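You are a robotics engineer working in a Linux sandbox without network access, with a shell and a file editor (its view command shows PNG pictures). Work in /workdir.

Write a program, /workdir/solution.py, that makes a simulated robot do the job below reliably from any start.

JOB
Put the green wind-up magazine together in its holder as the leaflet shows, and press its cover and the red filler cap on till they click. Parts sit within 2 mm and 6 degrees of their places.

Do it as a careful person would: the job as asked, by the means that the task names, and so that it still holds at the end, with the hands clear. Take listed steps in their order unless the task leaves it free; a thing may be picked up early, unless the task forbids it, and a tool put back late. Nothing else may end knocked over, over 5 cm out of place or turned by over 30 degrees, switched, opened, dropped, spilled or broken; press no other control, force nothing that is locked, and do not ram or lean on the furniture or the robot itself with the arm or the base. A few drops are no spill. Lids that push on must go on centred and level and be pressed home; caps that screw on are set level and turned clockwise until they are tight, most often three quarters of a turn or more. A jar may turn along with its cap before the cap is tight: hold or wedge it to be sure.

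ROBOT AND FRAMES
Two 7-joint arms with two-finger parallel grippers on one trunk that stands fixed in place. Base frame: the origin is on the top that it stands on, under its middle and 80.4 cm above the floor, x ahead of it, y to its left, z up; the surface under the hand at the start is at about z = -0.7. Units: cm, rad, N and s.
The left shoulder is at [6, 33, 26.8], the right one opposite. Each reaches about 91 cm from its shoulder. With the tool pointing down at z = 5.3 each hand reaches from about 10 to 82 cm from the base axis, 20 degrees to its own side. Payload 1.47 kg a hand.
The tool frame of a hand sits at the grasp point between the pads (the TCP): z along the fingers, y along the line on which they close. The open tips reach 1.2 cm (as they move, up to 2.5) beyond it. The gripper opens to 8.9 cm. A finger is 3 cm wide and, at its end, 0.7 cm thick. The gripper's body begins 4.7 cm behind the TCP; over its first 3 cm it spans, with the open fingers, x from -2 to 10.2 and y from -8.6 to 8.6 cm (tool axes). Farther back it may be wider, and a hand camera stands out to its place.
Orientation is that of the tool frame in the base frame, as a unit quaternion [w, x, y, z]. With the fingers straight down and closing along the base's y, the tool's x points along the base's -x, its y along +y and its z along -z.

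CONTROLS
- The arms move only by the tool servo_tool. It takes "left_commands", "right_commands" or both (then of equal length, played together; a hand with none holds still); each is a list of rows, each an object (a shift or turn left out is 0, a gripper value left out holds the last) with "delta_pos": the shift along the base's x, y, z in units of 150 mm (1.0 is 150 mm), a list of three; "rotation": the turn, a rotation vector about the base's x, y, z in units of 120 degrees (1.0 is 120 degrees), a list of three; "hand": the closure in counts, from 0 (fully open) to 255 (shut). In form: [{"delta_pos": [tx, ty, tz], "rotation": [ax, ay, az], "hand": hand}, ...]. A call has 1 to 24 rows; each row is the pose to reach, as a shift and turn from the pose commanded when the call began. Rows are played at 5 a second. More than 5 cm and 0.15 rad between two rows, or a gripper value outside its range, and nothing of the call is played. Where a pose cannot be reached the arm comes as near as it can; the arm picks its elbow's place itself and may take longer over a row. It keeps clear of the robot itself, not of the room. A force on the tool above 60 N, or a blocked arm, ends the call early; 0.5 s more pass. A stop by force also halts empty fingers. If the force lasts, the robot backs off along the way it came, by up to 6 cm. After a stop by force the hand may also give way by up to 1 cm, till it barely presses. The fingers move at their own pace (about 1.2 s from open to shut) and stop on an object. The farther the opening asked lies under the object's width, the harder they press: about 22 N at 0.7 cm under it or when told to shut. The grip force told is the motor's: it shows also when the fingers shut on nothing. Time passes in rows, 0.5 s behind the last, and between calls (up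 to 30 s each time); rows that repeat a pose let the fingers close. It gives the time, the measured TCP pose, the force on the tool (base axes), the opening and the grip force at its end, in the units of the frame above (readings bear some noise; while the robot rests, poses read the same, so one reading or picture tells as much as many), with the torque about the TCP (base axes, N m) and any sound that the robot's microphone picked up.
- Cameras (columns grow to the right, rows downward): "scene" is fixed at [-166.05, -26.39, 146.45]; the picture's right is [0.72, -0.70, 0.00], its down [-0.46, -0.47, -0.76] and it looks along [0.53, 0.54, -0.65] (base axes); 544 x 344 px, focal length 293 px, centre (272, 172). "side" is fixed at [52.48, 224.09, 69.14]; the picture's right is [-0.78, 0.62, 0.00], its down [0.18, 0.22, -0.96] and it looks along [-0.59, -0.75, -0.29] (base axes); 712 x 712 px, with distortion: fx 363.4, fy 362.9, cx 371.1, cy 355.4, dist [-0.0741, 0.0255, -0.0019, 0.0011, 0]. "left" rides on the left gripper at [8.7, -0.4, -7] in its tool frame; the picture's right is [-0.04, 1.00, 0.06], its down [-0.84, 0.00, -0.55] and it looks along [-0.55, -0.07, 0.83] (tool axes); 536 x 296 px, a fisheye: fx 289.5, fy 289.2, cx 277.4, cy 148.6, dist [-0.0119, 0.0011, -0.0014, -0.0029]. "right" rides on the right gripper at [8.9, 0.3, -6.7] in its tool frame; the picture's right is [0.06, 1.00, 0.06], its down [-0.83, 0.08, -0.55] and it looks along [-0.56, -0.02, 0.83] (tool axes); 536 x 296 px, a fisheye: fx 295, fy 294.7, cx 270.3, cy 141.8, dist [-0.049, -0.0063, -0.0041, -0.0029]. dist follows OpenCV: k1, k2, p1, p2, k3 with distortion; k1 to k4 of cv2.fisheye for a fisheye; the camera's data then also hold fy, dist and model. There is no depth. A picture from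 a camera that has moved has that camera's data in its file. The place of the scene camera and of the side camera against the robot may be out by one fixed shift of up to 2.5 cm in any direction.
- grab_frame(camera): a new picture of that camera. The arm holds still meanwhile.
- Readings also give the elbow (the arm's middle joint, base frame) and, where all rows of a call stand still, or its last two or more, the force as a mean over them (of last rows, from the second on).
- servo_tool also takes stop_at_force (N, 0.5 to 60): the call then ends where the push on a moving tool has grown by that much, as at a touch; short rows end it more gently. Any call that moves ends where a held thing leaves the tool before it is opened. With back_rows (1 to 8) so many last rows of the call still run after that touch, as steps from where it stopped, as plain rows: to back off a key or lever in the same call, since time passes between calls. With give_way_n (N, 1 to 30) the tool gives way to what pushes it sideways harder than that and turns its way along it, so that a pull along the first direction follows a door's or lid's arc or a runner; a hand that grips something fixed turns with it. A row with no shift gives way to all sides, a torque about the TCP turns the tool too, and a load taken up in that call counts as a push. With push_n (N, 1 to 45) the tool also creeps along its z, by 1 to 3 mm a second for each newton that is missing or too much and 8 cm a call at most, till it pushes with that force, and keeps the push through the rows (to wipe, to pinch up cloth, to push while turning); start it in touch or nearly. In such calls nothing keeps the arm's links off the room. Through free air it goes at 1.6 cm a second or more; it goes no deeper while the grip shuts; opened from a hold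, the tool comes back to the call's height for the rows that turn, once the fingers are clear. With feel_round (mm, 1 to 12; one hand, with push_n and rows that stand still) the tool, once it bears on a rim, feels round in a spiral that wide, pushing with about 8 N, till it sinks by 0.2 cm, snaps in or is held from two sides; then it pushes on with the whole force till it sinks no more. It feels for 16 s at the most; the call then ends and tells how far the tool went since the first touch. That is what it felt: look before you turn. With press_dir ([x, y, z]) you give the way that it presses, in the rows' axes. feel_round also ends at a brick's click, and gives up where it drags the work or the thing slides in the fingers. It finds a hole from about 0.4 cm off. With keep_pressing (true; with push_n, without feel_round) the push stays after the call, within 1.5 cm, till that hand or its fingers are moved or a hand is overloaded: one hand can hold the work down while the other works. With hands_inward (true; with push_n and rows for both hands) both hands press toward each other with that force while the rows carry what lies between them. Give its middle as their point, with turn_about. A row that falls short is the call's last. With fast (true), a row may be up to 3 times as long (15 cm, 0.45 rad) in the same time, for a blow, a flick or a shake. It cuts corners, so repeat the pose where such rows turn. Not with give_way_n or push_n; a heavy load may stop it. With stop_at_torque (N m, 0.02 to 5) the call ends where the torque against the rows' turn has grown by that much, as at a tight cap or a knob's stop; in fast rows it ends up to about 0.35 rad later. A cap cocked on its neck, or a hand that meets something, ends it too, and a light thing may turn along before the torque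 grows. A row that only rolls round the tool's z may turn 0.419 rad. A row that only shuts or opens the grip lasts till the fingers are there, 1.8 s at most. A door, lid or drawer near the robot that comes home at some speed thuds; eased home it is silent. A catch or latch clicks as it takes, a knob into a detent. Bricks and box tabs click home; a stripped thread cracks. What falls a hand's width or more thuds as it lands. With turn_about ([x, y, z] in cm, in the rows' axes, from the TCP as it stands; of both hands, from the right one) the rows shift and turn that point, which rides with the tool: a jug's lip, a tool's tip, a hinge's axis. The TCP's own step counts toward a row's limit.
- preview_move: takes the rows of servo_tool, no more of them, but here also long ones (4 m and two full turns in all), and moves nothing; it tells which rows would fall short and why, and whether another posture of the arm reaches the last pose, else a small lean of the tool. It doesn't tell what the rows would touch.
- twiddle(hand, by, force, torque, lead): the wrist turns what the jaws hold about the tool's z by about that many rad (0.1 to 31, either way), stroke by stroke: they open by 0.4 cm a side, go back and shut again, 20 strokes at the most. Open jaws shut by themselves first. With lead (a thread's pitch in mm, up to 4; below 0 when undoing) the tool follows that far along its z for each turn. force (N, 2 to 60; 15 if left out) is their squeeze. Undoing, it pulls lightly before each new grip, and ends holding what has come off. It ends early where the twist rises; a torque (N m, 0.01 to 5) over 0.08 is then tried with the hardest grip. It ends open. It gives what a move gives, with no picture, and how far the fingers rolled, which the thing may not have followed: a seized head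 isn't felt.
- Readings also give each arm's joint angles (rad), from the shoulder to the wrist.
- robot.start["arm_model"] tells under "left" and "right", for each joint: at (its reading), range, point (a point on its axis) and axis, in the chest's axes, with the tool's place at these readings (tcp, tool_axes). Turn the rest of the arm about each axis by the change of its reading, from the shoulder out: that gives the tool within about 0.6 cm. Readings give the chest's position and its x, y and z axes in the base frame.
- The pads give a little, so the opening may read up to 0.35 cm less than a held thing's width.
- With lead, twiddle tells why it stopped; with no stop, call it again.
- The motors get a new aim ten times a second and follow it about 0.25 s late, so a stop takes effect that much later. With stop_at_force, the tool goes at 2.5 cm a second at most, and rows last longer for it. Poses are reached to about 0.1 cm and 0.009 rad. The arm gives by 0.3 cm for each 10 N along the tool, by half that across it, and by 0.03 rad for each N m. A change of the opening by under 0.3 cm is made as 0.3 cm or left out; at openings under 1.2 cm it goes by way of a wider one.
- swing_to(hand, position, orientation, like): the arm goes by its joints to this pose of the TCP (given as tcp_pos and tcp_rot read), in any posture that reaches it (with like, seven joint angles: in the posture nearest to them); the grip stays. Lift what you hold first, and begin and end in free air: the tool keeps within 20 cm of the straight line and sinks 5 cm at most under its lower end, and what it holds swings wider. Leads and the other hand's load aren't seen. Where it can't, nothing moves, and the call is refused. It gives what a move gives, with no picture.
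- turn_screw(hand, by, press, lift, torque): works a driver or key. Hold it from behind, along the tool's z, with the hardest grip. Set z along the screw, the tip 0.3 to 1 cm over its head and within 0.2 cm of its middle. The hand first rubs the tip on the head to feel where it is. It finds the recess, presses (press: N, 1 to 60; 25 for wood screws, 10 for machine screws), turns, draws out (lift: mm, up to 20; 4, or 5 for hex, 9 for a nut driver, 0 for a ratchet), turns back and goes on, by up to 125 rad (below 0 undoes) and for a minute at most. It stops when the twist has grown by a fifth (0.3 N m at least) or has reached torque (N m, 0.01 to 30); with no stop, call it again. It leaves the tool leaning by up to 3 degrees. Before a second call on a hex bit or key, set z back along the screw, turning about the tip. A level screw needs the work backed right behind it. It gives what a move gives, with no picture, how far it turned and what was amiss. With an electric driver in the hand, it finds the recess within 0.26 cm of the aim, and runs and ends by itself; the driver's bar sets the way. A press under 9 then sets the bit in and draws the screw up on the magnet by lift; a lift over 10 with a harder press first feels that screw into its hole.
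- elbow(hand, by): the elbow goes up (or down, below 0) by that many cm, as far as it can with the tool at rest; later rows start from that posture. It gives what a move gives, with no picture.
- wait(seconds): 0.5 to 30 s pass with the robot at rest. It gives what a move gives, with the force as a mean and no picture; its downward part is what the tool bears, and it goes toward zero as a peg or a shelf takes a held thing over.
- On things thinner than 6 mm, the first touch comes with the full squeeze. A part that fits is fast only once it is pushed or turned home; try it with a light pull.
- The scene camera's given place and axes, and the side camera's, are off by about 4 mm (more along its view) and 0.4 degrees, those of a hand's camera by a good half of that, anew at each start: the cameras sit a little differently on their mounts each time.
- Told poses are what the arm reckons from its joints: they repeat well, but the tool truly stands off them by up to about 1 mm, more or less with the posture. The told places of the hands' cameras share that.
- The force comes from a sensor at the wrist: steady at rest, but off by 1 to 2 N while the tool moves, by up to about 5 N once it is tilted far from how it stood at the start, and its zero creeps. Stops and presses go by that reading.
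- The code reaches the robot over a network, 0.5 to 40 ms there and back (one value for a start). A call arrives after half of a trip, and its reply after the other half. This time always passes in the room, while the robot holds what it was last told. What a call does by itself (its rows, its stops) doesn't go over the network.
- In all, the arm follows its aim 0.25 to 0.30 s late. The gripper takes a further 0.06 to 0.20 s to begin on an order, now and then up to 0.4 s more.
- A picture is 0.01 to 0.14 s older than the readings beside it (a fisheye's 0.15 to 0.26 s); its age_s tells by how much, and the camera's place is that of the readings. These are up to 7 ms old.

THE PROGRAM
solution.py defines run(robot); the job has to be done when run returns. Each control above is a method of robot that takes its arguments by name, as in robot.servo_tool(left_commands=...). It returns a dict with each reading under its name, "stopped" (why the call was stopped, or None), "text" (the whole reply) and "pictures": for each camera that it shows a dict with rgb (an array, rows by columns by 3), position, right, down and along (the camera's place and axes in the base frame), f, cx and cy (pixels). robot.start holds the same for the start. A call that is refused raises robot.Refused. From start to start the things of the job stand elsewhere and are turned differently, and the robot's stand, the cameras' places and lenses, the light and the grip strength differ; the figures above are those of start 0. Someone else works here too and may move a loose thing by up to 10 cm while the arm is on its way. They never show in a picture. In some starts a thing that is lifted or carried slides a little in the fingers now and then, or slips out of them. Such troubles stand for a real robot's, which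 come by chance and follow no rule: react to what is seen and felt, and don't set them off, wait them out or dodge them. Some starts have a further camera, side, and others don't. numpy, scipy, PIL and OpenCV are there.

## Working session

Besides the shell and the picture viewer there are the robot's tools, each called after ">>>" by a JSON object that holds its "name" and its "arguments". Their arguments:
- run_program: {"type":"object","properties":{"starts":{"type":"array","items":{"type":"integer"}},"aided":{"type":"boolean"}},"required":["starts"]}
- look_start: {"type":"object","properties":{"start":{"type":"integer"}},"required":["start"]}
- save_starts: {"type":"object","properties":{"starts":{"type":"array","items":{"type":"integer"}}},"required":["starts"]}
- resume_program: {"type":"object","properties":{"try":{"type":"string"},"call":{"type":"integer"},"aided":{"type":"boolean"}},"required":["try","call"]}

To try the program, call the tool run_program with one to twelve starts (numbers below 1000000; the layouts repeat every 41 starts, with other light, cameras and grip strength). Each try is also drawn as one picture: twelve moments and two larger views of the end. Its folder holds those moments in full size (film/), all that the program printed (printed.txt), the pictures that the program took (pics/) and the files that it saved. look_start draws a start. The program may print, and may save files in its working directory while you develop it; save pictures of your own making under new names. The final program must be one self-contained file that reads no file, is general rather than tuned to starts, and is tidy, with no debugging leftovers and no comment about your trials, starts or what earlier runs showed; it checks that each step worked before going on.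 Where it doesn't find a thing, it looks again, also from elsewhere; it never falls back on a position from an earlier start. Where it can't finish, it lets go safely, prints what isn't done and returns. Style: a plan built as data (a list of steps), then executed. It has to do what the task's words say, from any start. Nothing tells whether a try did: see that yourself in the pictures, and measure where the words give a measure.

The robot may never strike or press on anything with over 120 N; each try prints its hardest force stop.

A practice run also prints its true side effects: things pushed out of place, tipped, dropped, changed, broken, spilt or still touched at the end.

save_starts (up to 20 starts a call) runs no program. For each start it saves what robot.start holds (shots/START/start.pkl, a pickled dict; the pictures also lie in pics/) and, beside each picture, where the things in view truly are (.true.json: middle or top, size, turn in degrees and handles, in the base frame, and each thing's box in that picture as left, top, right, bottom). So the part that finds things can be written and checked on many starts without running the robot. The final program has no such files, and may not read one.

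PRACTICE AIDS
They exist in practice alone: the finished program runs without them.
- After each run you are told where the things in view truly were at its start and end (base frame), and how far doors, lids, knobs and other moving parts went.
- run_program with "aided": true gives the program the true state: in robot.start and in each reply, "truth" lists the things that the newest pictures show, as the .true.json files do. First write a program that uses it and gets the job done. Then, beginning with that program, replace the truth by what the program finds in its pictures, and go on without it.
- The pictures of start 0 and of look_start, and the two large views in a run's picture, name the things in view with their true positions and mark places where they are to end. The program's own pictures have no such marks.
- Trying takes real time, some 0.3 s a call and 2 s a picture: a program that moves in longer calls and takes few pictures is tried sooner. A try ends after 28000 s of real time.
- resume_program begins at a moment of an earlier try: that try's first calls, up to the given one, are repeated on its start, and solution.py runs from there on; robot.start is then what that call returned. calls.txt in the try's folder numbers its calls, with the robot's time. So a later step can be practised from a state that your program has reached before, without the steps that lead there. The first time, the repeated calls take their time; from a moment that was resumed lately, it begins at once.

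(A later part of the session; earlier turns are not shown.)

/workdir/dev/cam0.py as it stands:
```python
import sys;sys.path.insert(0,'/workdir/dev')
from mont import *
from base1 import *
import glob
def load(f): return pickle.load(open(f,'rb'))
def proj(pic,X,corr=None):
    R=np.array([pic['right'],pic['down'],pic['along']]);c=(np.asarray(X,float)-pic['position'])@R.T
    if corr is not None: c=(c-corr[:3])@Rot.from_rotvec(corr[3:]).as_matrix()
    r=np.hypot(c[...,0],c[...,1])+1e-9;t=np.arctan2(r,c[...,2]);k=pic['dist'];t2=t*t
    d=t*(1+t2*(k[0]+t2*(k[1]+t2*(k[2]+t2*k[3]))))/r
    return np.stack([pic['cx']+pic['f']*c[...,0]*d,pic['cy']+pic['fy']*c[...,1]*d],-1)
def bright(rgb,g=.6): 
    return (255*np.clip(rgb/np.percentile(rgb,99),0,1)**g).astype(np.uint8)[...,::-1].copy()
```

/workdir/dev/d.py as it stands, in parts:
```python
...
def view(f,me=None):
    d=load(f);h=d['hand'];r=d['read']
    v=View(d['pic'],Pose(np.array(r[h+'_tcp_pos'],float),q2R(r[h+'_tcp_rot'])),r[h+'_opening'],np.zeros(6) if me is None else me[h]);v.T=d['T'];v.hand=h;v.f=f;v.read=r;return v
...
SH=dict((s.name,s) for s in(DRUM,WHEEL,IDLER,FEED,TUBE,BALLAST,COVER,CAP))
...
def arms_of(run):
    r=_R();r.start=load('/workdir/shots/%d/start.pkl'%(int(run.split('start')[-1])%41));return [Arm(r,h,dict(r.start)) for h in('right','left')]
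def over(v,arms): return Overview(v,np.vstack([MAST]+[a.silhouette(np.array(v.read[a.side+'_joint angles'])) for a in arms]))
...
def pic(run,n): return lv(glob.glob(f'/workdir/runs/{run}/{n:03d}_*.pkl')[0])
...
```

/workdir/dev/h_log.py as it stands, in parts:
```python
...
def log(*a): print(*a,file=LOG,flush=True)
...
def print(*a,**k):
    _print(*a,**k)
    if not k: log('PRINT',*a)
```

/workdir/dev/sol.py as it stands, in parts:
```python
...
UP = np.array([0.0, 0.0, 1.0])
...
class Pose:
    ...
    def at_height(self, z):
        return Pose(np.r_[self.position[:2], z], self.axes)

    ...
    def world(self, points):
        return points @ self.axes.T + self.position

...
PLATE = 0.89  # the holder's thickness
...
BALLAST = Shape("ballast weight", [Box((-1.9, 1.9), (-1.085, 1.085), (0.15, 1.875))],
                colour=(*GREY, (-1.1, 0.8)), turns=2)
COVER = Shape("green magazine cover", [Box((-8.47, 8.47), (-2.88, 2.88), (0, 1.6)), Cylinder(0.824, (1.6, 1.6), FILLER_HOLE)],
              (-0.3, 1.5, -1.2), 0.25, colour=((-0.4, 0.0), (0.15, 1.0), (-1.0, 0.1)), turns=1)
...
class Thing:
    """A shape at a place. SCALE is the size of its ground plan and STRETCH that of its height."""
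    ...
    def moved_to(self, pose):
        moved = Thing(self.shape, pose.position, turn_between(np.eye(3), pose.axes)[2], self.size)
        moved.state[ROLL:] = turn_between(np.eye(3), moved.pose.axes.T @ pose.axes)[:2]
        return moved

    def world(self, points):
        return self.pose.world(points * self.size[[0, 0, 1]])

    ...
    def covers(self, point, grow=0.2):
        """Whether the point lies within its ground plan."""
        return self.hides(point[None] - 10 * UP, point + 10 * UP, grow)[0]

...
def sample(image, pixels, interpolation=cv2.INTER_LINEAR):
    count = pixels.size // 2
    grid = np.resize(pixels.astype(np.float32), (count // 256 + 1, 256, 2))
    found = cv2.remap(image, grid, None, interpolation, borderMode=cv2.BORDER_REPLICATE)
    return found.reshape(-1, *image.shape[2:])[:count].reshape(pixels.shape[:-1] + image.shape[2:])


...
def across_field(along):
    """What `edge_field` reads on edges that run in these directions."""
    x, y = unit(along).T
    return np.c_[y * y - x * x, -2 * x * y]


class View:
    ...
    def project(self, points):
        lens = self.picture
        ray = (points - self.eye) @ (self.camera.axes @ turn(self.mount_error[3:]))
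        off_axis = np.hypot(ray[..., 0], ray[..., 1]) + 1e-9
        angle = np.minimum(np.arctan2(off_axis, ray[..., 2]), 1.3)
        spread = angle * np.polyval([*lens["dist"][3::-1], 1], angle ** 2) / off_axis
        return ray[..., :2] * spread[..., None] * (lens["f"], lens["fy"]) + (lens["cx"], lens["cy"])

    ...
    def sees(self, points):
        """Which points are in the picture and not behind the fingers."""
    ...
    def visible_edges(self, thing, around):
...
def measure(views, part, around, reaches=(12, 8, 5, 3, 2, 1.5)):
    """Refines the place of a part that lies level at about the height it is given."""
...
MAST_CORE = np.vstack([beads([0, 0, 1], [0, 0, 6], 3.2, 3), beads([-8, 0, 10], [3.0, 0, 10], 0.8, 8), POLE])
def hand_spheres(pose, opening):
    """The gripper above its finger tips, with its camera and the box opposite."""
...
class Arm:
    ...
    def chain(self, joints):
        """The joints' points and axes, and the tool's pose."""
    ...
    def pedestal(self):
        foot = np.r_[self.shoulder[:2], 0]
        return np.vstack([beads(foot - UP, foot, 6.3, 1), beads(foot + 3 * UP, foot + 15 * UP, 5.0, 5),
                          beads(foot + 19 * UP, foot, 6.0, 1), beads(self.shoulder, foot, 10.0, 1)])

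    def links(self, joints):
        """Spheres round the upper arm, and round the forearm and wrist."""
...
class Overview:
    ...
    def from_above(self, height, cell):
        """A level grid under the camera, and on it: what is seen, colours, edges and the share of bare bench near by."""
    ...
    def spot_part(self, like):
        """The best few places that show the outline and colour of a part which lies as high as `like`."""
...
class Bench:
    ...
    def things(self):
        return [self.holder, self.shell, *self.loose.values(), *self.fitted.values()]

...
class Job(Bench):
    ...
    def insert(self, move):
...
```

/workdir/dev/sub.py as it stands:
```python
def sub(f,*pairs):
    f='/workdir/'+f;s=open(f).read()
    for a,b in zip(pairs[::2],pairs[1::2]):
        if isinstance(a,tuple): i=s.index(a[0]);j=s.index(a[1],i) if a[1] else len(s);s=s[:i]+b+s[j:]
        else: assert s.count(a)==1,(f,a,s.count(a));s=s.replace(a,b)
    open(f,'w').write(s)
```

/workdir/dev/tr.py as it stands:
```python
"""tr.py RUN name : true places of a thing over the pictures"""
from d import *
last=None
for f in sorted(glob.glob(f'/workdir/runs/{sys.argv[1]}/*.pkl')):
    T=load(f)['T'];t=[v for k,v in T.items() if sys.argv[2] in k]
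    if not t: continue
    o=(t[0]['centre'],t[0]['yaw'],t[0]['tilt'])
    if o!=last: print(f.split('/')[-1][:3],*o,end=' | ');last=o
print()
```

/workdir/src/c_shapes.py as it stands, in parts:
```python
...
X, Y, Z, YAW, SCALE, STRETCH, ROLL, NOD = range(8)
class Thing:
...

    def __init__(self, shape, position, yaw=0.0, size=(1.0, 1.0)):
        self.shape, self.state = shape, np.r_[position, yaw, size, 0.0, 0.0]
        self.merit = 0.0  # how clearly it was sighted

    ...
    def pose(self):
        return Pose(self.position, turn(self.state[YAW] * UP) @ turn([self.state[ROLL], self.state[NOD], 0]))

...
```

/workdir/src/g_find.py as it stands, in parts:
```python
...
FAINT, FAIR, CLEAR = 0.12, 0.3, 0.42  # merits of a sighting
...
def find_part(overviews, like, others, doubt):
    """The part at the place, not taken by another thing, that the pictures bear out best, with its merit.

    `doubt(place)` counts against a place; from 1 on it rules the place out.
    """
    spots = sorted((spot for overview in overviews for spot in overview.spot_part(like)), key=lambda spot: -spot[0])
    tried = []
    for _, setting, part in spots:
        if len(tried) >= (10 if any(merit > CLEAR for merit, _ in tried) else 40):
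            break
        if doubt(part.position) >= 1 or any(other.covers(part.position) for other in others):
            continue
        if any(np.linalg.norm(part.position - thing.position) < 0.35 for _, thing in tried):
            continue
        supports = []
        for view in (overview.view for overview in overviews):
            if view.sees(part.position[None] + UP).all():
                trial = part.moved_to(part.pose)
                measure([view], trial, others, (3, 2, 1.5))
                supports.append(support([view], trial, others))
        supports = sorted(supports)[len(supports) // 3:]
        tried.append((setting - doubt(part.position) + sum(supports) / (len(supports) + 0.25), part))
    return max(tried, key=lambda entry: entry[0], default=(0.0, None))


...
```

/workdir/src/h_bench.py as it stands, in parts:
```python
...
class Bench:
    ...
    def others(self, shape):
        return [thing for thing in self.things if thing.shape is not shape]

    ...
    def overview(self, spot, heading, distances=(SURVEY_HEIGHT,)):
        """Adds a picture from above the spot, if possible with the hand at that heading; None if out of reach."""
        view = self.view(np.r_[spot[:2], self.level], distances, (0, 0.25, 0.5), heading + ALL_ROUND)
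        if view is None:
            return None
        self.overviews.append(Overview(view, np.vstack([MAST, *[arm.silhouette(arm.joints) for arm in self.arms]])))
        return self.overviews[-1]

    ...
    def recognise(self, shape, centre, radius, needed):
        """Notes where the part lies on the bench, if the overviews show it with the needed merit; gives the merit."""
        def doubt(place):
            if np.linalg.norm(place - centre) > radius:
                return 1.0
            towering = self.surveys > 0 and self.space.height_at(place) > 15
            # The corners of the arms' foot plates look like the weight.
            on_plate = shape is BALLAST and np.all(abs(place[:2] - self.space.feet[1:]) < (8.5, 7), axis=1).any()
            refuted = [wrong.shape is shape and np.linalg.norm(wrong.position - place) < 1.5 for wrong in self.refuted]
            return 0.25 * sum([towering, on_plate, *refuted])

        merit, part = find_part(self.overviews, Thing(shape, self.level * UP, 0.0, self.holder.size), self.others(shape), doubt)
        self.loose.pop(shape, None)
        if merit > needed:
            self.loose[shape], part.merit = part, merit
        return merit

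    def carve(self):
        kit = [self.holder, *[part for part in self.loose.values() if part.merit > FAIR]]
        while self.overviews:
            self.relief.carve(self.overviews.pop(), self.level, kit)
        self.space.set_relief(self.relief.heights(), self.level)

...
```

```bash
cd /workdir && cat > dev/t34.py <<'E'
"""collect candidates of the close-range search (locate) with their votes"""
from d import *
import re
from multiprocessing import Pool
def votes(view,thing,around):
    e=view.visible_edges(thing,around)
    if not len(e): return np.zeros((0,4))
    p,a=(view.project(thing.world(e[:,0]+s*e[:,1])) for s in(0,.01));q=e[:,0]/np.abs(e[:,0]).max(0).clip(.1)
    return np.c_[(sample(view.field,p)*across_field(a-p)).sum(1),np.arctan2(q[:,1],q[:,0]),across_field(a-p)].astype(np.float32)
def go(f):
    run=f.split('/')[-2];L=open(f).read().splitlines();A=arms_of(run);out=[];pics=[];done=set();on=False
    for l in L:
        if l.startswith('===== seat the spring'): on=True;pics=[]
        m=re.search(r'pic (\d+)_',l)
        if m: pics.append(int(m.group(1)))
        if on and l.startswith('find_part'):
            name=[k for k in SH if k in l][0];sh=SH[name]
            if (name in done and sh not in(BALLAST,)) or not pics: continue
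            done.add(name);v=pic(run,pics[-1]);pics=[];T=v.T
            if name not in T or T[name]['tilt']: continue
            o=over(v,A);h=v.things['holder'];others=[t for k,t in v.things.items() if k!=name];like=Thing(sh,h.world(-PLATE*UP)*UP,0,h.size);c=np.array(T[name]['centre'])
            if not v.sees(c[None])[0] or h.covers(c): continue
            cell=.4 if sh is COVER else .2;grid,seen,col,_,bare=o.from_above(round(like.world(sh.solids[0].high)[2],1),cell)
            col=cv2.GaussianBlur(col,(0,0),.5*sh.solids[0].high[1]/cell);at=lambda p:tuple(np.round((p[:2]-grid[0,0,:2])/cell).astype(int).clip(0,len(grid)-1))
            C=[]
            for m0,setting,p in o.spot_part(like):
                if any(t.covers(p.position) for t in others): continue
                t=p.moved_to(p.pose);measure([v],t,others,(3,2,1.5))
                C.append(dict(d=np.hypot(*(p.position-c)[:2]),m0=m0,setting=setting,col=col[at(p.position)],bare=bare[at(p.position)],v=votes(v,t,others),pos=p.position))
            out.append(dict(run=run,n=int(v.f.split('/')[-1][:3]),name=name,col=col[at(c)],bench=o.colour,bare=bare[at(c)],C=C))
    return out
if __name__=='__main__':
    cv2.setNumThreads(1)
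    R=sum(Pool(2).map(go,sorted(glob.glob('/workdir/runs/01[689]_*/log.txt')+glob.glob('/workdir/runs/02*_*/log.txt')),1),[]);pickle.dump(R,open('/workdir/dev/loc.p','wb'));print(len(R))
    for n,sh in SH.items():
        c=np.array([r['col'] for r in R if r['name']==n]);print(n[-14:],len(c),*[np.percentile(c[:,k],[0,4,96,100]) for k in range(3)],sh.colour)
E
export OMP_NUM_THREADS=1 OPENBLAS_NUM_THREADS=1; cd dev && time python t34.py
```

```text
354
spring drum 46 [-0.2  -0.11  0.1   0.11] [-0.22 -0.17  0.13  0.18] [-0.77 -0.72  0.63  0.67] ((-0.15, 0.15), (-0.25, 0.3), (-0.8, 0.8))
winding wheel 42 [-0.    0.01  0.14  0.18] [-0.22 -0.12  0.19  0.3 ] [-1.97 -1.86 -0.77 -0.73] ((-0.15, 0.15), (-0.25, 0.3), (-2.0, -0.5))
idler gear 40 [-0.48 -0.47 -0.16 -0.15] [-0.72 -0.72 -0.34 -0.28] [-1.61 -1.51 -0.24 -0.02] ((-1.3, -0.05), (-1.6, -0.22), (-1.6, 0.4))
feed gear 39 [-0.04 -0.02  0.08  0.08] [-0.11 -0.06  0.21  0.26] [-0.63 -0.53  0.37  0.47] ((-0.15, 0.15), (-0.25, 0.3), (-0.6, 0.8))
ange feed tube 36 [0.38 0.42 0.78 0.8 ] [0.06 0.23 2.33 2.6 ] [-1.55 -1.04  0.06  0.1 ] ((0.2, 1.1), (0.35, 2.5), (-0.9, 0.5))
ballast weight 93 [-0.09 -0.07  0.11  0.11] [-0.2  -0.16  0.2   0.21] [-1.15 -0.78  0.29  0.38] ((-0.15, 0.15), (-0.25, 0.3), (-1.1, 0.8))
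magazine cover 30 [-0.18 -0.16 -0.02 -0.01] [0.17 0.25 0.59 0.72] [-1.19 -1.14 -0.28 -0.25] ((-0.4, 0.0), (0.15, 1.0), (-1.0, 0.1))
red filler cap 28 [0.17 0.59 1.29 1.32] [-0.4  -0.3   1.07  1.4 ] [-1.6  -1.34 -0.07  0.04] ((0.45, 2.5), (-1.2, 0.9), (-1.8, 0.2))
real	0m57.016s
user	1m47.767s
sys	0m2.396s
```

```bash
cd /workdir/dev && cat > t35.py <<'E'
from d import *
R=load('/workdir/dev/loc.p')
def plain(v): return v[:,0].sum()/(len(v)+5)
def sect(k,w):
    def f(v):
        if len(v)<k: return 0
        s=np.sort([p.sum()/(len(p)+5/k) for p in np.array_split(v[np.argsort(v[:,1]),0],k)]);return s@w/sum(w)
    return f
def dirs(v):
    # weigh each direction equally
    if len(v)<4: return 0
    w=1/(np.exp(3*(v[:,2:]@v[:,2:].T-1)).sum(1)+2);return (w*v[:,0]).sum()/w.sum()*len(v)/(len(v)+5)
def onesided(k):
    def f(v):
        if len(v)<4: return 0
        n=len(v)+5;m=v[:,0].mean();return (v[:,0].sum()-k*np.linalg.norm((v[:,0]-m)@v[:,2:]))/n
    return f
V=dict(plain=plain,s4=sect(4,[1,1,1,0]),s4b=sect(4,[4,3,2,1]),dirs=dirs,one=onesided(.5),one1=onesided(1))
for name in SH:
    print(name[-14:],end=' ');Q=[r for r in R if r['name']==name];print('missed',sum(not any(c['d']<1 for c in r['C']) for r in Q),'/',len(Q))
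    for k,f in V.items():
        if name[:4] not in('ball','spri') and k not in('plain','dirs'): continue
        sc=lambda c:c['setting']+f(c['v'])/1.25
        t=np.array([max([sc(c) for c in r['C'] if c['d']<1],default=np.nan) for r in Q]);fl=np.array([max([sc(c) for c in r['C'] if 3<c['d']<20],default=0) for r in Q])
        print('   %-6s'%k,np.nanpercentile(t,[0,5,20,50]),np.percentile(fl,[50,80,95,100]),'wrong',(fl>t).sum())
print([(r['run'][-3:],r['n'],r['name'][-6:],round(float(r['bare']),2)) for r in R if not any(c['d']<1 for c in r['C'])])
print([(r['n'],r['col'],r['bare'],[(c['m0'],c['setting'],plain(c['v'])) for c in r['C'] if c['d']<1]) for r in R if r['run']=='020_start125' and r['n']==58])
E
python t35.py
```

```text
spring drum missed 0 / 46
   plain  [0.24 0.38 0.45 0.56] [0.11 0.18 0.24 0.37] wrong 0
   s4     [0.22 0.34 0.42 0.54] [0.07 0.13 0.18 0.3 ] wrong 0
   s4b    [0.23 0.34 0.42 0.53] [0.07 0.12 0.18 0.3 ] wrong 0
   dirs   [0.24 0.38 0.45 0.56] [0.12 0.18 0.24 0.33] wrong 0
   one    [0.22 0.36 0.43 0.55] [0.09 0.13 0.2  0.31] wrong 0
   one1   [0.21 0.33 0.4  0.53] [0.07 0.09 0.17 0.26] wrong 0
winding wheel missed 0 / 42
   plain  [0.27 0.41 0.47 0.51] [0.   0.14 0.18 0.24] wrong 0
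   dirs   [0.27 0.41 0.47 0.52] [0.   0.15 0.19 0.25] wrong 0
idler gear missed 0 / 40
   plain  [0.4  0.47 0.56 0.6 ] [0. 0. 0. 0.] wrong 0
   dirs   [0.4  0.48 0.56 0.6 ] [0. 0. 0. 0.] wrong 0
feed gear missed 0 / 39
   plain  [0.24 0.39 0.48 0.58] [0.11 0.15 0.19 0.21] wrong 0
   dirs   [0.23 0.39 0.48 0.58] [0.11 0.15 0.18 0.2 ] wrong 0
ange feed tube missed 1 / 36
   plain  [0.22 0.31 0.52 0.58] [0.   0.16 0.2  0.35] wrong 0
   dirs   [0.17 0.21 0.43 0.52] [0.   0.03 0.11 0.18] wrong 0
ballast weight missed 10 / 93
   plain  [0.11 0.2  0.26 0.38] [0.21 0.29 0.36 0.45] wrong 16
   s4     [0.05 0.16 0.22 0.3 ] [0.12 0.19 0.26 0.37] wrong 8
   s4b    [0.07 0.16 0.22 0.31] [0.12 0.19 0.25 0.34] wrong 9
   dirs   [0.06 0.18 0.25 0.36] [0.18 0.28 0.35 0.38] wrong 16
   one    [0.08 0.18 0.24 0.36] [0.16 0.24 0.32 0.37] wrong 14
   one1   [0.06 0.15 0.21 0.33] [0.13 0.21 0.28 0.34] wrong 15
magazine cover missed 2 / 30
   plain  [0.12 0.24 0.3  0.42] [0.16 0.33 0.37 0.47] wrong 4
   dirs   [0.14 0.21 0.28 0.4 ] [0.07 0.18 0.22 0.29] wrong 0
red filler cap missed 1 / 28
   plain  [0.1  0.49 0.58 0.68] [0. 0. 0. 0.] wrong 0
   dirs   [0.1  0.49 0.58 0.68] [0. 0. 0. 0.] wrong 0
[('t56', 58, 'er cap', 0.03), ('t63', 64, 'weight', 0.55), ('t48', 54, 'weight', 0.45), ('t48', 73, 'weight', 0.45), ('t52', 88, ' cover', 0.18), ('t91', 54, 'd tube', 0.32), ('131', 65, ' cover', 0.28), ('136', 77, 'weight', 0.95), ('136', 85, 'weight', 0.91), ('136', 88, 'weight', 0.64), ('136', 91, 'weight', 0.65), ('136', 92, 'weight', 0.49), ('136', 100, 'weight', 0.94), ('141', 58, 'weight', 0.61)]
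[(58, array([-0.09,  0.1 , -0.26], dtype=float32), np.float32(0.69066733), [(np.float64(0.34852054715156555), np.float64(0.0), np.float32(0.37520736))])]
```

```bash
cd /workdir && python - <<'E'
import sys;sys.path.insert(0,'dev')
from sub import sub
sub('src/g_find.py','''    `doubt(place)` counts against a place; from 1 on it rules the place out.
    """
    spots = sorted((spot for overview in overviews for spot in overview.spot_part(like)), key=lambda spot: -spot[0])
''','''    `doubt(place)` counts against a place; from 1 on it rules the place out. If `like` was clearly seen, its place is favoured.
    """
    spots = sorted((spot for overview in overviews for spot in overview.spot_part(like)), key=lambda spot: -spot[0])
    if like.merit > CLEAR:
        spots.insert(0, (like.merit, 0.15, like))
''',"""        if any(np.linalg.norm(part.position - thing.position) < 0.35 for _, thing in tried):
""","""        if any(np.linalg.norm(part.position - thing.position) < 0.35 for _, thing in tried if thing is not like):
""")
sub('src/h_bench.py','''        merit, part = find_part(self.overviews, Thing(shape, self.level * UP, 0.0, self.holder.size), self.others(shape), doubt)
        self.loose.pop(shape, None)
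''','''        last = self.loose.pop(shape, Thing(shape, centre))
        like = Thing(shape, last.pose.at_height(self.level).position, last.state[YAW], self.holder.size, last.merit)
        merit, part = find_part(self.overviews, like, self.others(shape), doubt)
''',"if part.merit > FAIR]]","if part.merit > CLEAR]]")
sub('src/c_shapes.py','''size=(1.0, 1.0)):''','''size=(1.0, 1.0), merit=0.0):''',"self.merit = 0.0  #","self.merit = merit  #")
E
cat > dev/ev <<'E'
#!/bin/bash
# ev RUN from to [n]: events only, one line
/workdir/dev/sec "$1" "$2" "$3" | grep -v "^ #[0-9]* \(swing\|wait\)\|^route\|^sight_holder\|REFUSED" | awk '/ servo /{if(!/w [0-9.]+ [12][0-9]\./||seen++)next; sub(/.* w /,"w ");print;next} /^lower pick/{seen=0} {print}' | sed -E 's/ #[0-9]+ pic 0*([0-9]+)_.*/p\1/; s/support //; s/ xy \[.*//' | head -${4:-60} | tr '\n' ';'; echo
E
chmod +x dev/ev
dev/ev 020_start141 '===== set the filler' 'XXX' 45; cd dev; python tr.py 020_start141 "red filler"
```

```text
===== set the filler cap in #433;p77;find_part cap [0.71] true 0.00,0.06,-0.01;best_move cap right seat=True room 2.6 pitch 0.00;p78;sight_part cap 0.59 true -0.09,0.09,0.01;p79;sight_part cap 0.51 true -0.09,0.09,0.02;lower pick -0.03;w 1.8 28.2 ;p80;measure_grip [ 0.05 0. -0.029] w 0.03;PRINT the cap is not in the fingers.;p81;find_part cap [0.48] true 0.01,0.01,-0.59 TILT 101;best_move cap right seat=False room 2.5 pitch 0.25;p82;sight_part cap 0.48 true -0.05,-0.04,-0.59 TILT 101;p83;sight_part cap 0.31 true -0.05,-0.05,-0.59 TILT 101;lower pick 0.02;w 1.93 27.5 ;p84;measure_grip [-0.011 0.001 0.018] w 0.16;lower put_down 0.02;p85;find_part cap [0.41] true 0.03,0.00,-0.59 TILT 101;p86;find_part cap [0.44] true 0.08,-0.11,-0.59 TILT 101;best_move cap right seat=True room 2.9 pitch 0.00;p87;sight_part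 cap 0.39 true -0.14,-0.02,-0.60 TILT 101;p88;sight_part cap 0.35 true -0.31,0.10,-0.60 TILT 101;lower pick 0.03;w 2.25 27.1 ;PRINT the fingers could not close on the cap.;p89;find_part cap [0.43] true -0.05,-0.07,-0.59 TILT 101;best_move cap right seat=True room 3.0 pitch 0.00;p90;sight_part cap 0.37 true 0.05,-0.04,-0.59 TILT 101;p91;sight_part cap 0.24 true 0.06,-0.04,-0.59 TILT 101;lower pick 0.04;
001 [9.8, 11.1, -0.1] -111.0 0 | 081 [7.7, 9.5, 0.1] -39.0 101 | 084 [7.7, 9.6, 0.1] -37.0 102 | 085 [12.8, 13.1, 0.1] -126.0 101 | 092 [12.7, 13.0, 0.1] -124.0 101 | 096 [12.6, 13.0, 0.1] -124.0 101 | 100 [12.6, 13.1, 0.1] -124.0 101 | 107 [12.6, 13.1, 0.1] -125.0 101 | 111 [12.6, 13.0, 0.1] -127.0 101 | 112 [27.1, 6.2, 4.5] 134.0 101 | 113 [27.5, 2.4, 3.3] 134.0 101 | 121 [27.5, 2.4, 3.3] 134.0 98 | 
```

```bash
cd /workdir
dev/ev 020_start154 '===== seat the orange' 'RESULT' 40; dev/ev 020_start140 '===== seat the orange' 'RESULT' 50;  dev/sec 020_start142 '===== seat the winding' 'RESULT' | grep "^route\|PRINT\|best_move\|SHORT\|REFUS" | head -30 | tr '\n' ';'
```

```text
===== seat the tube #274;p47;find_part tube [0.56] true 0.01,0.00,-0.08 yaw 1;p48;merit tube 0.71 true 0.07,-0.07,-0.08 yaw 1;merit tube 0.59 true -0.04,-0.05,-0.08 yaw -0;merit tube 0.67 true 0.00,-0.06,-0.08 yaw -179;merit tube 0.45 true 0.61,0.23,-0.08 yaw 180;best_move tube right seat=False room 1.8 pitch -0.48;p49;sight_part tube 0.63 true 0.05,-0.09,-0.16 yaw 0;p50;sight_part tube 0.61 true 0.05,-0.08,-0.16 yaw 0;lower pick 0.05;w 5.21 20.9 ;PRINT the fingers could not close on the tube.;p51;find_part tube [0.39] true -0.19,-0.20,-0.12 yaw 1;p52;find_part tube [0.44] true -0.30,-0.07,-0.12 yaw 1;p53;merit tube 0.51 true -0.18,-0.04,-0.13 yaw -0;merit tube 0.61 true -0.17,-0.04,-0.13 yaw -0;merit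 tube 0.51 true -0.17,-0.04,-0.13 yaw -179;merit tube 0.49 true 0.50,0.27,-0.12 yaw 180;best_move tube left seat=False room 1.1 pitch -0.48;p54;sight_part tube 0.66 true -0.14,0.07,-0.10 yaw -0;p55;sight_part tube 0.63 true -0.11,0.03,-0.07 yaw -0;lower pick -0.02;w 5.21 20.5 ;PRINT the fingers could not close on the tube.;p56;find_part tube [0.32] true -0.78,-0.42,-0.08 yaw 1;p57;find_part tube [0.45] true -0.33,-0.14,-0.08 yaw 1;p58;merit tube 0.52 true -0.08,-0.06,-0.09 yaw -1;merit tube 0.60 true -0.04,-0.10,-0.09 yaw -1;
===== seat the tube #304;p52;find_part tube [0.63] true -0.05,0.00,-0.03 yaw -2;p53;merit tube 0.78 true -0.02,0.10,-0.03 yaw 0;merit tube 0.73 true -0.04,0.12,-0.03 yaw 0;merit tube 0.74 true -0.05,0.13,-0.03 yaw -180;merit tube 0.57 true -0.04,0.12,-0.03 yaw -180;best_move tube left seat=False room 3.1 pitch -0.25;p54;sight_part tube 0.74 true -0.03,0.13,-0.03 yaw 0;p55;sight_part tube -0.00 true -2.83,6.53,-0.03 yaw -1;PRINT the tube is not where it was seen.;p56;find_part tube [0.53] true -0.02,0.23,-0.03 yaw -3;p57;merit tube 0.77 true -0.01,0.09,-0.03 yaw 0;merit tube 0.68 true -0.02,0.10,-0.04 yaw -0;merit tube 0.72 true 0.01,0.07,-0.04 yaw -180;merit tube 0.51 true -0.04,0.12,-0.04 yaw 180;best_move tube left seat=False room 1.8 pitch 0.68;p58;sight_part tube 0.73 true -0.01,0.08,-0.02 yaw -0;p59;sight_part tube 0.77 true -0.01,0.09,-0.02 yaw -0;lower pick -0.02;w 5.24 25.3 ;PRINT the fingers could not close on the tube.;p60;find_part tube [0.52] true 0.04,-0.16,-0.03 yaw 2;p61;merit tube 0.79 true -0.03,0.06,-0.03 yaw 0;merit tube 0.68 true -0.06,0.03,-0.04 yaw 0;merit tube 0.72 true -0.04,0.08,-0.04 yaw -179;merit tube 0.54 true -0.06,0.04,-0.04 yaw -180;best_move tube right seat=False room 1.3 pitch 0.68;p62;sight_part tube 0.71 true -0.03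,-0.10,-0.05 yaw 0;p63;sight_part tube 0.74 true -0.03,-0.09,-0.06 yaw 0;lower pick -0.01;w 5.24 25.1 ;PRINT the fingers could not close on the tube.;p64;find_part tube [0.31] true 0.48,-1.13,-0.06 yaw -3;p65;find_part tube [0.66] true 0.00,-0.00,-0.06 yaw -3;p66;merit tube 0.75 true -0.01,0.05,-0.06 yaw -0;
best_move wheel right seat=True room 1.0 pitch 0.00;route right [20. 24. 12.] room 0.3 n4;REFUSED ; #202 preview SHORT the arm would meet the other arm; short by 2.;PRINT there is no way to the wheel.;best_move wheel right seat=True room 1.0 pitch 0.00;route right [20. 24. 12.] room 1.0 n2;REFUSED ; #218 preview SHORT the arm would meet the other arm; short by 0.;PRINT there is no way to the wheel.;best_move wheel right seat=True room 1.1 pitch 0.00;route right [20. 24. 12.] room 1.1 n4;REFUSED ;REFUSED ; #237 preview SHORT the arm would meet the other arm; short by 0.;PRINT there is no way to the wheel.;best_move wheel right seat=True room 0.9 pitch 0.00;route right [20. 24. 12.] room 0.9 n2;REFUSED ; #251 preview SHORT the arm would meet the other arm; short by 2.;PRINT there is no way to the wheel.;best_move wheel right seat=True room 0.9 pitch 0.00;route right [20. 24. 12.] room 0.9 n2;REFUSED ; #267 preview SHORT the arm would meet the other arm; short by 1.;PRINT there is no way to the wheel.;best_move wheel right seat=True room 0.9 pitch 0.00;route right [20. 24. 12.] room 0.9 n4;REFUSED ;REFUSED ;
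```

```bash
cd /workdir/dev && cat > t36.py <<'E'
"""refused swings: my gaps at the goal"""
from d import *
for f in sorted(glob.glob('/workdir/runs/0[12]*/refused.p')):
    run=f.split('/')[-2];A={a.side:a for a in arms_of(run)};F=open(f,'rb');seen=set()
    while True:
        try: k,r=pickle.load(F)
        except EOFError: break
        if 'like' not in k: continue
        a=A[k['hand']];o=A['left' if a.side=='right' else 'right'];j=np.array(k['like']);oj=np.array(r[o.side+'_joint angles']);j0=np.array(r[a.side+'_joint angles'])
        def gaps(j):
            up,lo=a.links(j);mine=dict(up=up,lo=lo,hand=hand_spheres(a.chain(j)[2],r[a.side+'_opening']));ou,ol=o.links(oj);oth=dict(ped=o.pedestal(),oup=ou,olo=ol,mast=MAST_CORE)
            G=[]
            for (n,s),(m,t) in product(mine.items(),oth.items()):
                g=np.linalg.norm(s[:,None,:3]-t[None,:,:3],axis=2)-s[:,None,3]-t[None,:,3];i=np.unravel_index(g.argmin(),g.shape);G.append((round(g.min(),1),f'{n}{i[0]}-{m}{i[1]}'))
            return '%.1f %s'%min(G)
        key=tuple(np.round(np.array(k['position'])/4))
        if key in seen and run[-3:]!='142': continue
        seen.add(key);print(run[:3],run[9:],a.side[0],np.round(k['position']),'goal',gaps(j),'start',gaps(j0),'other',oj[:2])
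E
python t36.py | cut -c1-130
```

```text
019 113 r [25. 39. 27.] goal 3.7 hand12-ped7 start 11.7 hand1-oup2 other [-1.37  0.1 ]
019 113 l [35. 32.  7.] goal 25.8 up0-mast17 start 25.8 up0-mast17 other [ 0.6  -0.18]
019 113 l [26. 34.  5.] goal 25.8 up0-mast17 start 25.8 up0-mast17 other [ 0.6  -0.18]
019 92 r [22. 31. 35.] goal 5.4 hand0-oup2 start 11.7 lo8-oup3 other [-1.43 -0.19]
019 95 r [22. 36. 35.] goal 4.7 hand12-oup1 start 6.9 hand12-oup1 other [-1.42 -0.18]
019 98 r [24. 34. 35.] goal 4.4 hand12-oup1 start 18.4 lo8-oup4 other [-1.47 -0.4 ]
019 99 r [22. 26. 35.] goal 5.8 hand12-oup2 start 6.6 hand12-oup2 other [-1.41 -0.39]
020 128 r [22. 33. 35.] goal 3.9 hand11-oup1 start 6.8 hand12-oup1 other [-1.45 -0.18]
020 135 r [31. 35. 12.] goal 3.7 lo10-ped7 start 5.2 hand1-ped7 other [-1.41  0.09]
020 135 r [24. 34.  7.] goal 3.0 lo8-ped7 start 5.0 lo8-ped7 other [-1.41  0.09]
020 135 r [28. 37.  7.] goal 3.1 lo8-ped7 start 5.0 lo8-ped7 other [-1.41  0.09]
020 135 r [23. 27. 18.] goal 2.1 hand0-ped7 start 7.9 hand1-ped7 other [-1.41  0.09]
020 135 r [26. 33. 26.] goal 3.8 hand12-ped7 start 4.3 hand1-ped7 other [-1.41  0.09]
020 136 r [23. 30. 35.] goal 3.6 hand12-oup1 start 5.5 hand12-oup1 other [-1.45 -0.18]
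020 140 r [21. 24. 35.] goal 5.3 hand12-oup2 start 5.3 hand12-oup2 other [-1.41 -0.4 ]
020 140 r [20. 27. 35.] goal 3.5 hand12-oup2 start 5.3 hand12-oup2 other [-1.41 -0.4 ]
020 141 r [41. 13. 11.] goal 24.9 up1-mast18 start 23.0 lo8-mast10 other [-1.41 -0.39]
020 142 r [22. 30. 35.] goal 4.5 hand12-oup2 start 5.2 lo8-oup4 other [-1.44 -0.4 ]
020 142 r [22. 30. 35.] goal 4.5 hand12-oup2 start 5.3 hand12-oup2 other [-1.44 -0.4 ]
020 142 r [20. 24. 12.] goal 2.3 hand7-ped7 start 4.3 hand1-ped7 other [-1.4 -0.4]
020 142 r [20. 24. 12.] goal 2.3 hand7-ped7 start 4.9 hand12-ped7 other [-1.4 -0.4]
020 142 r [20. 24. 12.] goal 2.4 hand15-ped7 start 9.4 hand1-mast15 other [-1.4 -0.4]
020 142 r [20. 24. 12.] goal 2.4 hand15-ped7 start 4.9 hand13-ped7 other [-1.4 -0.4]
020 142 r [20. 24. 12.] goal 2.2 hand7-ped7 start 3.7 hand0-ped7 other [-1.4 -0.4]
020 142 r [20. 24. 12.] goal 2.2 hand6-ped7 start 4.6 hand12-ped7 other [-1.4 -0.4]
020 142 r [11.  8. 23.] goal 6.5 hand1-oup2 start 5.1 hand0-oup1 other [-1.4 -0.4]
020 142 r [20. 24. 12.] goal 2.2 hand14-ped7 start 8.0 hand1-mast15 other [-1.4 -0.4]
020 142 r [20. 24. 12.] goal 2.2 hand14-ped7 start 4.9 hand13-ped7 other [-1.4 -0.4]
020 142 l [ 15. -17.  12.] goal 3.8 hand15-ped7 start 23.2 up6-mast33 other [-0.61 -0.39]
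020 142 l [ 15. -17.  12.] goal 3.8 hand15-ped7 start 22.0 up6-mast33 other [-0.61 -0.39]
020 142 l [ 15. -17.  12.] goal 3.8 hand15-ped7 start 14.3 hand13-ped7 other [-0.61 -0.39]
020 142 l [ 15. -17.  12.] goal 3.7 hand6-ped7 start 4.1 hand1-ped7 other [-0.61 -0.39]
020 143 r [24. 33. 35.] goal 6.6 hand10-ped7 start 20.8 hand1-oup3 other [-1.42  0.09]
020 143 r [32. 37.  9.] goal 4.7 lo8-ped7 start 3.1 hand9-ped7 other [-1.31  0.09]
020 143 r [27. 32.  7.] goal 4.4 lo8-ped7 start 3.1 hand9-ped7 other [-1.31  0.09]
020 154 r [25. 39. 35.] goal 3.8 lo8-oup4 start 6.0 hand1-oup3 other [-1.46 -0.18]
```

```bash
cd /workdir; cp -r src dev/src_020; cat src/a_head.py src/b_solids.py
```

```text
"""Assembles the green wind-up magazine in its holder.

The hand cameras survey the bench, are calibrated on the holder, and measure
every part by fitting its edges. Lengths are in cm, angles in rad, forces in N.
"""
from dataclasses import dataclass
from itertools import chain, islice, product

import cv2
import numpy as np
from scipy import ndimage
from scipy.spatial.transform import Rotation

UP = np.array([0.0, 0.0, 1.0])
COMPASS = np.array([[np.cos(angle), np.sin(angle)] for angle in np.radians(np.arange(0, 360, 5))])
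FULL_OPENING = 8.88


class Trouble(Exception):
    """A step did not work."""


def turn(vector):
    """The matrix of a rotation vector."""
    return cv2.Rodrigues(np.asarray(vector, float))[0]


def turn_between(start, end):
    return Rotation.from_matrix(end @ start.T).as_rotvec()


def wrap(angle):
    return (angle + np.pi) % (2 * np.pi) - np.pi


def unit(vectors):
    return vectors / (np.linalg.norm(vectors, axis=-1, keepdims=True) + 1e-12)


def tool_axes(heading, pitch=0.0):
    """Fingers down, the camera's side toward `heading` and raised by `pitch`."""
    return turn([0, 0, heading]) @ turn([0, -pitch, 0]) @ np.diag([1.0, -1.0, -1.0])


def tip_reach(opening):
    """How far the finger tips stand beyond the TCP; they swing on 5.5 cm links."""
    return np.sqrt(5.5 ** 2 - (opening / 2 - 0.89) ** 2) - 3.0


@dataclass
class Pose:
    position: np.ndarray
    axes: np.ndarray

    def shifted(self, shift):
        return Pose(self.position + shift, self.axes)

    def at_height(self, z):
        return Pose(np.r_[self.position[:2], z], self.axes)

    def turned(self, angle):
        """Turned about the vertical through its origin."""
        return Pose(self.position, turn(angle * UP) @ self.axes)

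    def world(self, points):
        return points @ self.axes.T + self.position

    def local(self, points):
        return (points - self.position) @ self.axes

    def carry(self, inner):
        """The pose that `inner`, given in this frame, has outside it."""
        return Pose(self.world(inner.position), self.axes @ inner.axes)

    def inverse(self):
        return Pose(self.local(np.zeros(3)), self.axes.T)

    def apart(self, other):
        """The distance to another pose, with a radian counted as 10 cm."""
        return np.linalg.norm(self.position - other.position) + 7 * np.linalg.norm(self.axes - other.axes)
# ---------------------------------------------------------------- solids

class Box:
    def __init__(self, x, y, z):
        self.low, self.high = np.sort([x, y, z]).T.astype(float)

    def edges(self, eye, spacing):
        """Points on the edges that face the eye, their directions and, on the outline, the way out."""
        bounds = np.array([self.low, self.high])
        facing = np.array([eye < self.low, eye > self.high])
        found = []
        for axis, i, j in product(range(3), (0, 1), (0, 1)):
            a, b = (axis + 1) % 3, (axis + 2) % 3
            length = self.high[axis] - self.low[axis]
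            if length < 0.3 or not (facing[i, a] or facing[j, b]):
                continue
            count = max(2, int(length / spacing))
            rows = np.zeros((count, 3, 3))
            rows[:, 0, axis] = self.low[axis] + length * (np.arange(count) + 0.7) / (count + 0.4)
            rows[:, 0, a], rows[:, 0, b] = bounds[i, a], bounds[j, b]
            rows[:, 1, axis] = 1
            if facing[i, a] != facing[j, b]:
                rows[:, 2, a], rows[:, 2, b] = 2 * i - 1, 2 * j - 1
            found.append(rows)
        return np.concatenate(found) if found else np.zeros((0, 3, 3))

    def hides(self, points, eye, grow=-0.015):
        """Which points' lines of sight pass through the solid."""
        points = np.asfortranarray(points)  # for speed
        way = eye - points + 1e-9
        first, second = (self.low - grow - points) / way, (self.high + grow - points) / way
        enter, leave = np.minimum(first, second).max(-1), np.maximum(first, second).min(-1)
        return (enter < leave) & (leave > 0) & (enter < 1)


class Cylinder:
    """Stands upright; with no height it is a circle, such as the mouth of a hole."""

    def __init__(self, radius, z, at=(0, 0)):
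        self.radius, self.at = radius, np.array(at, float)
        self.low, self.high = np.r_[self.at - radius, z[0]], np.r_[self.at + radius, z[1]]

    def edges(self, eye, spacing):
        count = max(12, int(2 * np.pi * self.radius / spacing))
        angles = 2 * np.pi * np.arange(count) / count
        out = np.c_[np.cos(angles), np.sin(angles), np.zeros(count)]
        along = np.c_[-out[:, 1], out[:, 0], np.zeros(count)]
        toward = eye[:2] - self.at
        near = out[:, :2] @ toward > self.radius
        rim = np.r_[self.at, 0] + self.radius * out
        found = [np.stack([rim + self.high[2] * UP, along, out * ~near[:, None]], 1)]
        height = self.high[2] - self.low[2]
        if height > 0 and near.any():
            found.append(np.stack([rim + self.low[2] * UP, along, out], 1)[near])
            count = int(height / spacing)
            levels = self.low[2] + height * (np.arange(count) + 0.7) / (count + 0.4)
            for side in (-1, 1):
                angle = np.arctan2(*toward[::-1]) + side * np.arccos(self.radius / np.hypot(*toward))
                rows = np.zeros((count, 3, 3))
                rows[:, 2, :2] = np.cos(angle), np.sin(angle)
                rows[:, 0] = np.c_[self.at + self.radius * rows[:, 2, :2], levels]
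                rows[:, 1] = UP
                found.append(rows)
        return np.concatenate(found)

    def hides(self, points, eye, grow=-0.015):
        if self.high[2] - self.low[2] + 2 * grow <= 0:
            return np.zeros(len(points), bool)
        way = eye - points + 1e-9
        ends = np.array([self.low[2] - grow, self.high[2] + grow])
        enter, leave = np.sort((ends - points[:, 2:]) / way[:, 2:]).clip(0, 1).T
        flat, start = way[:, :2], points[:, :2] - self.at
        nearest = np.clip(-(start * flat).sum(1) / (flat * flat).sum(1), enter, leave)
        return (enter < leave) & (np.hypot(*(start + nearest[:, None] * flat).T) < self.radius + grow)
```

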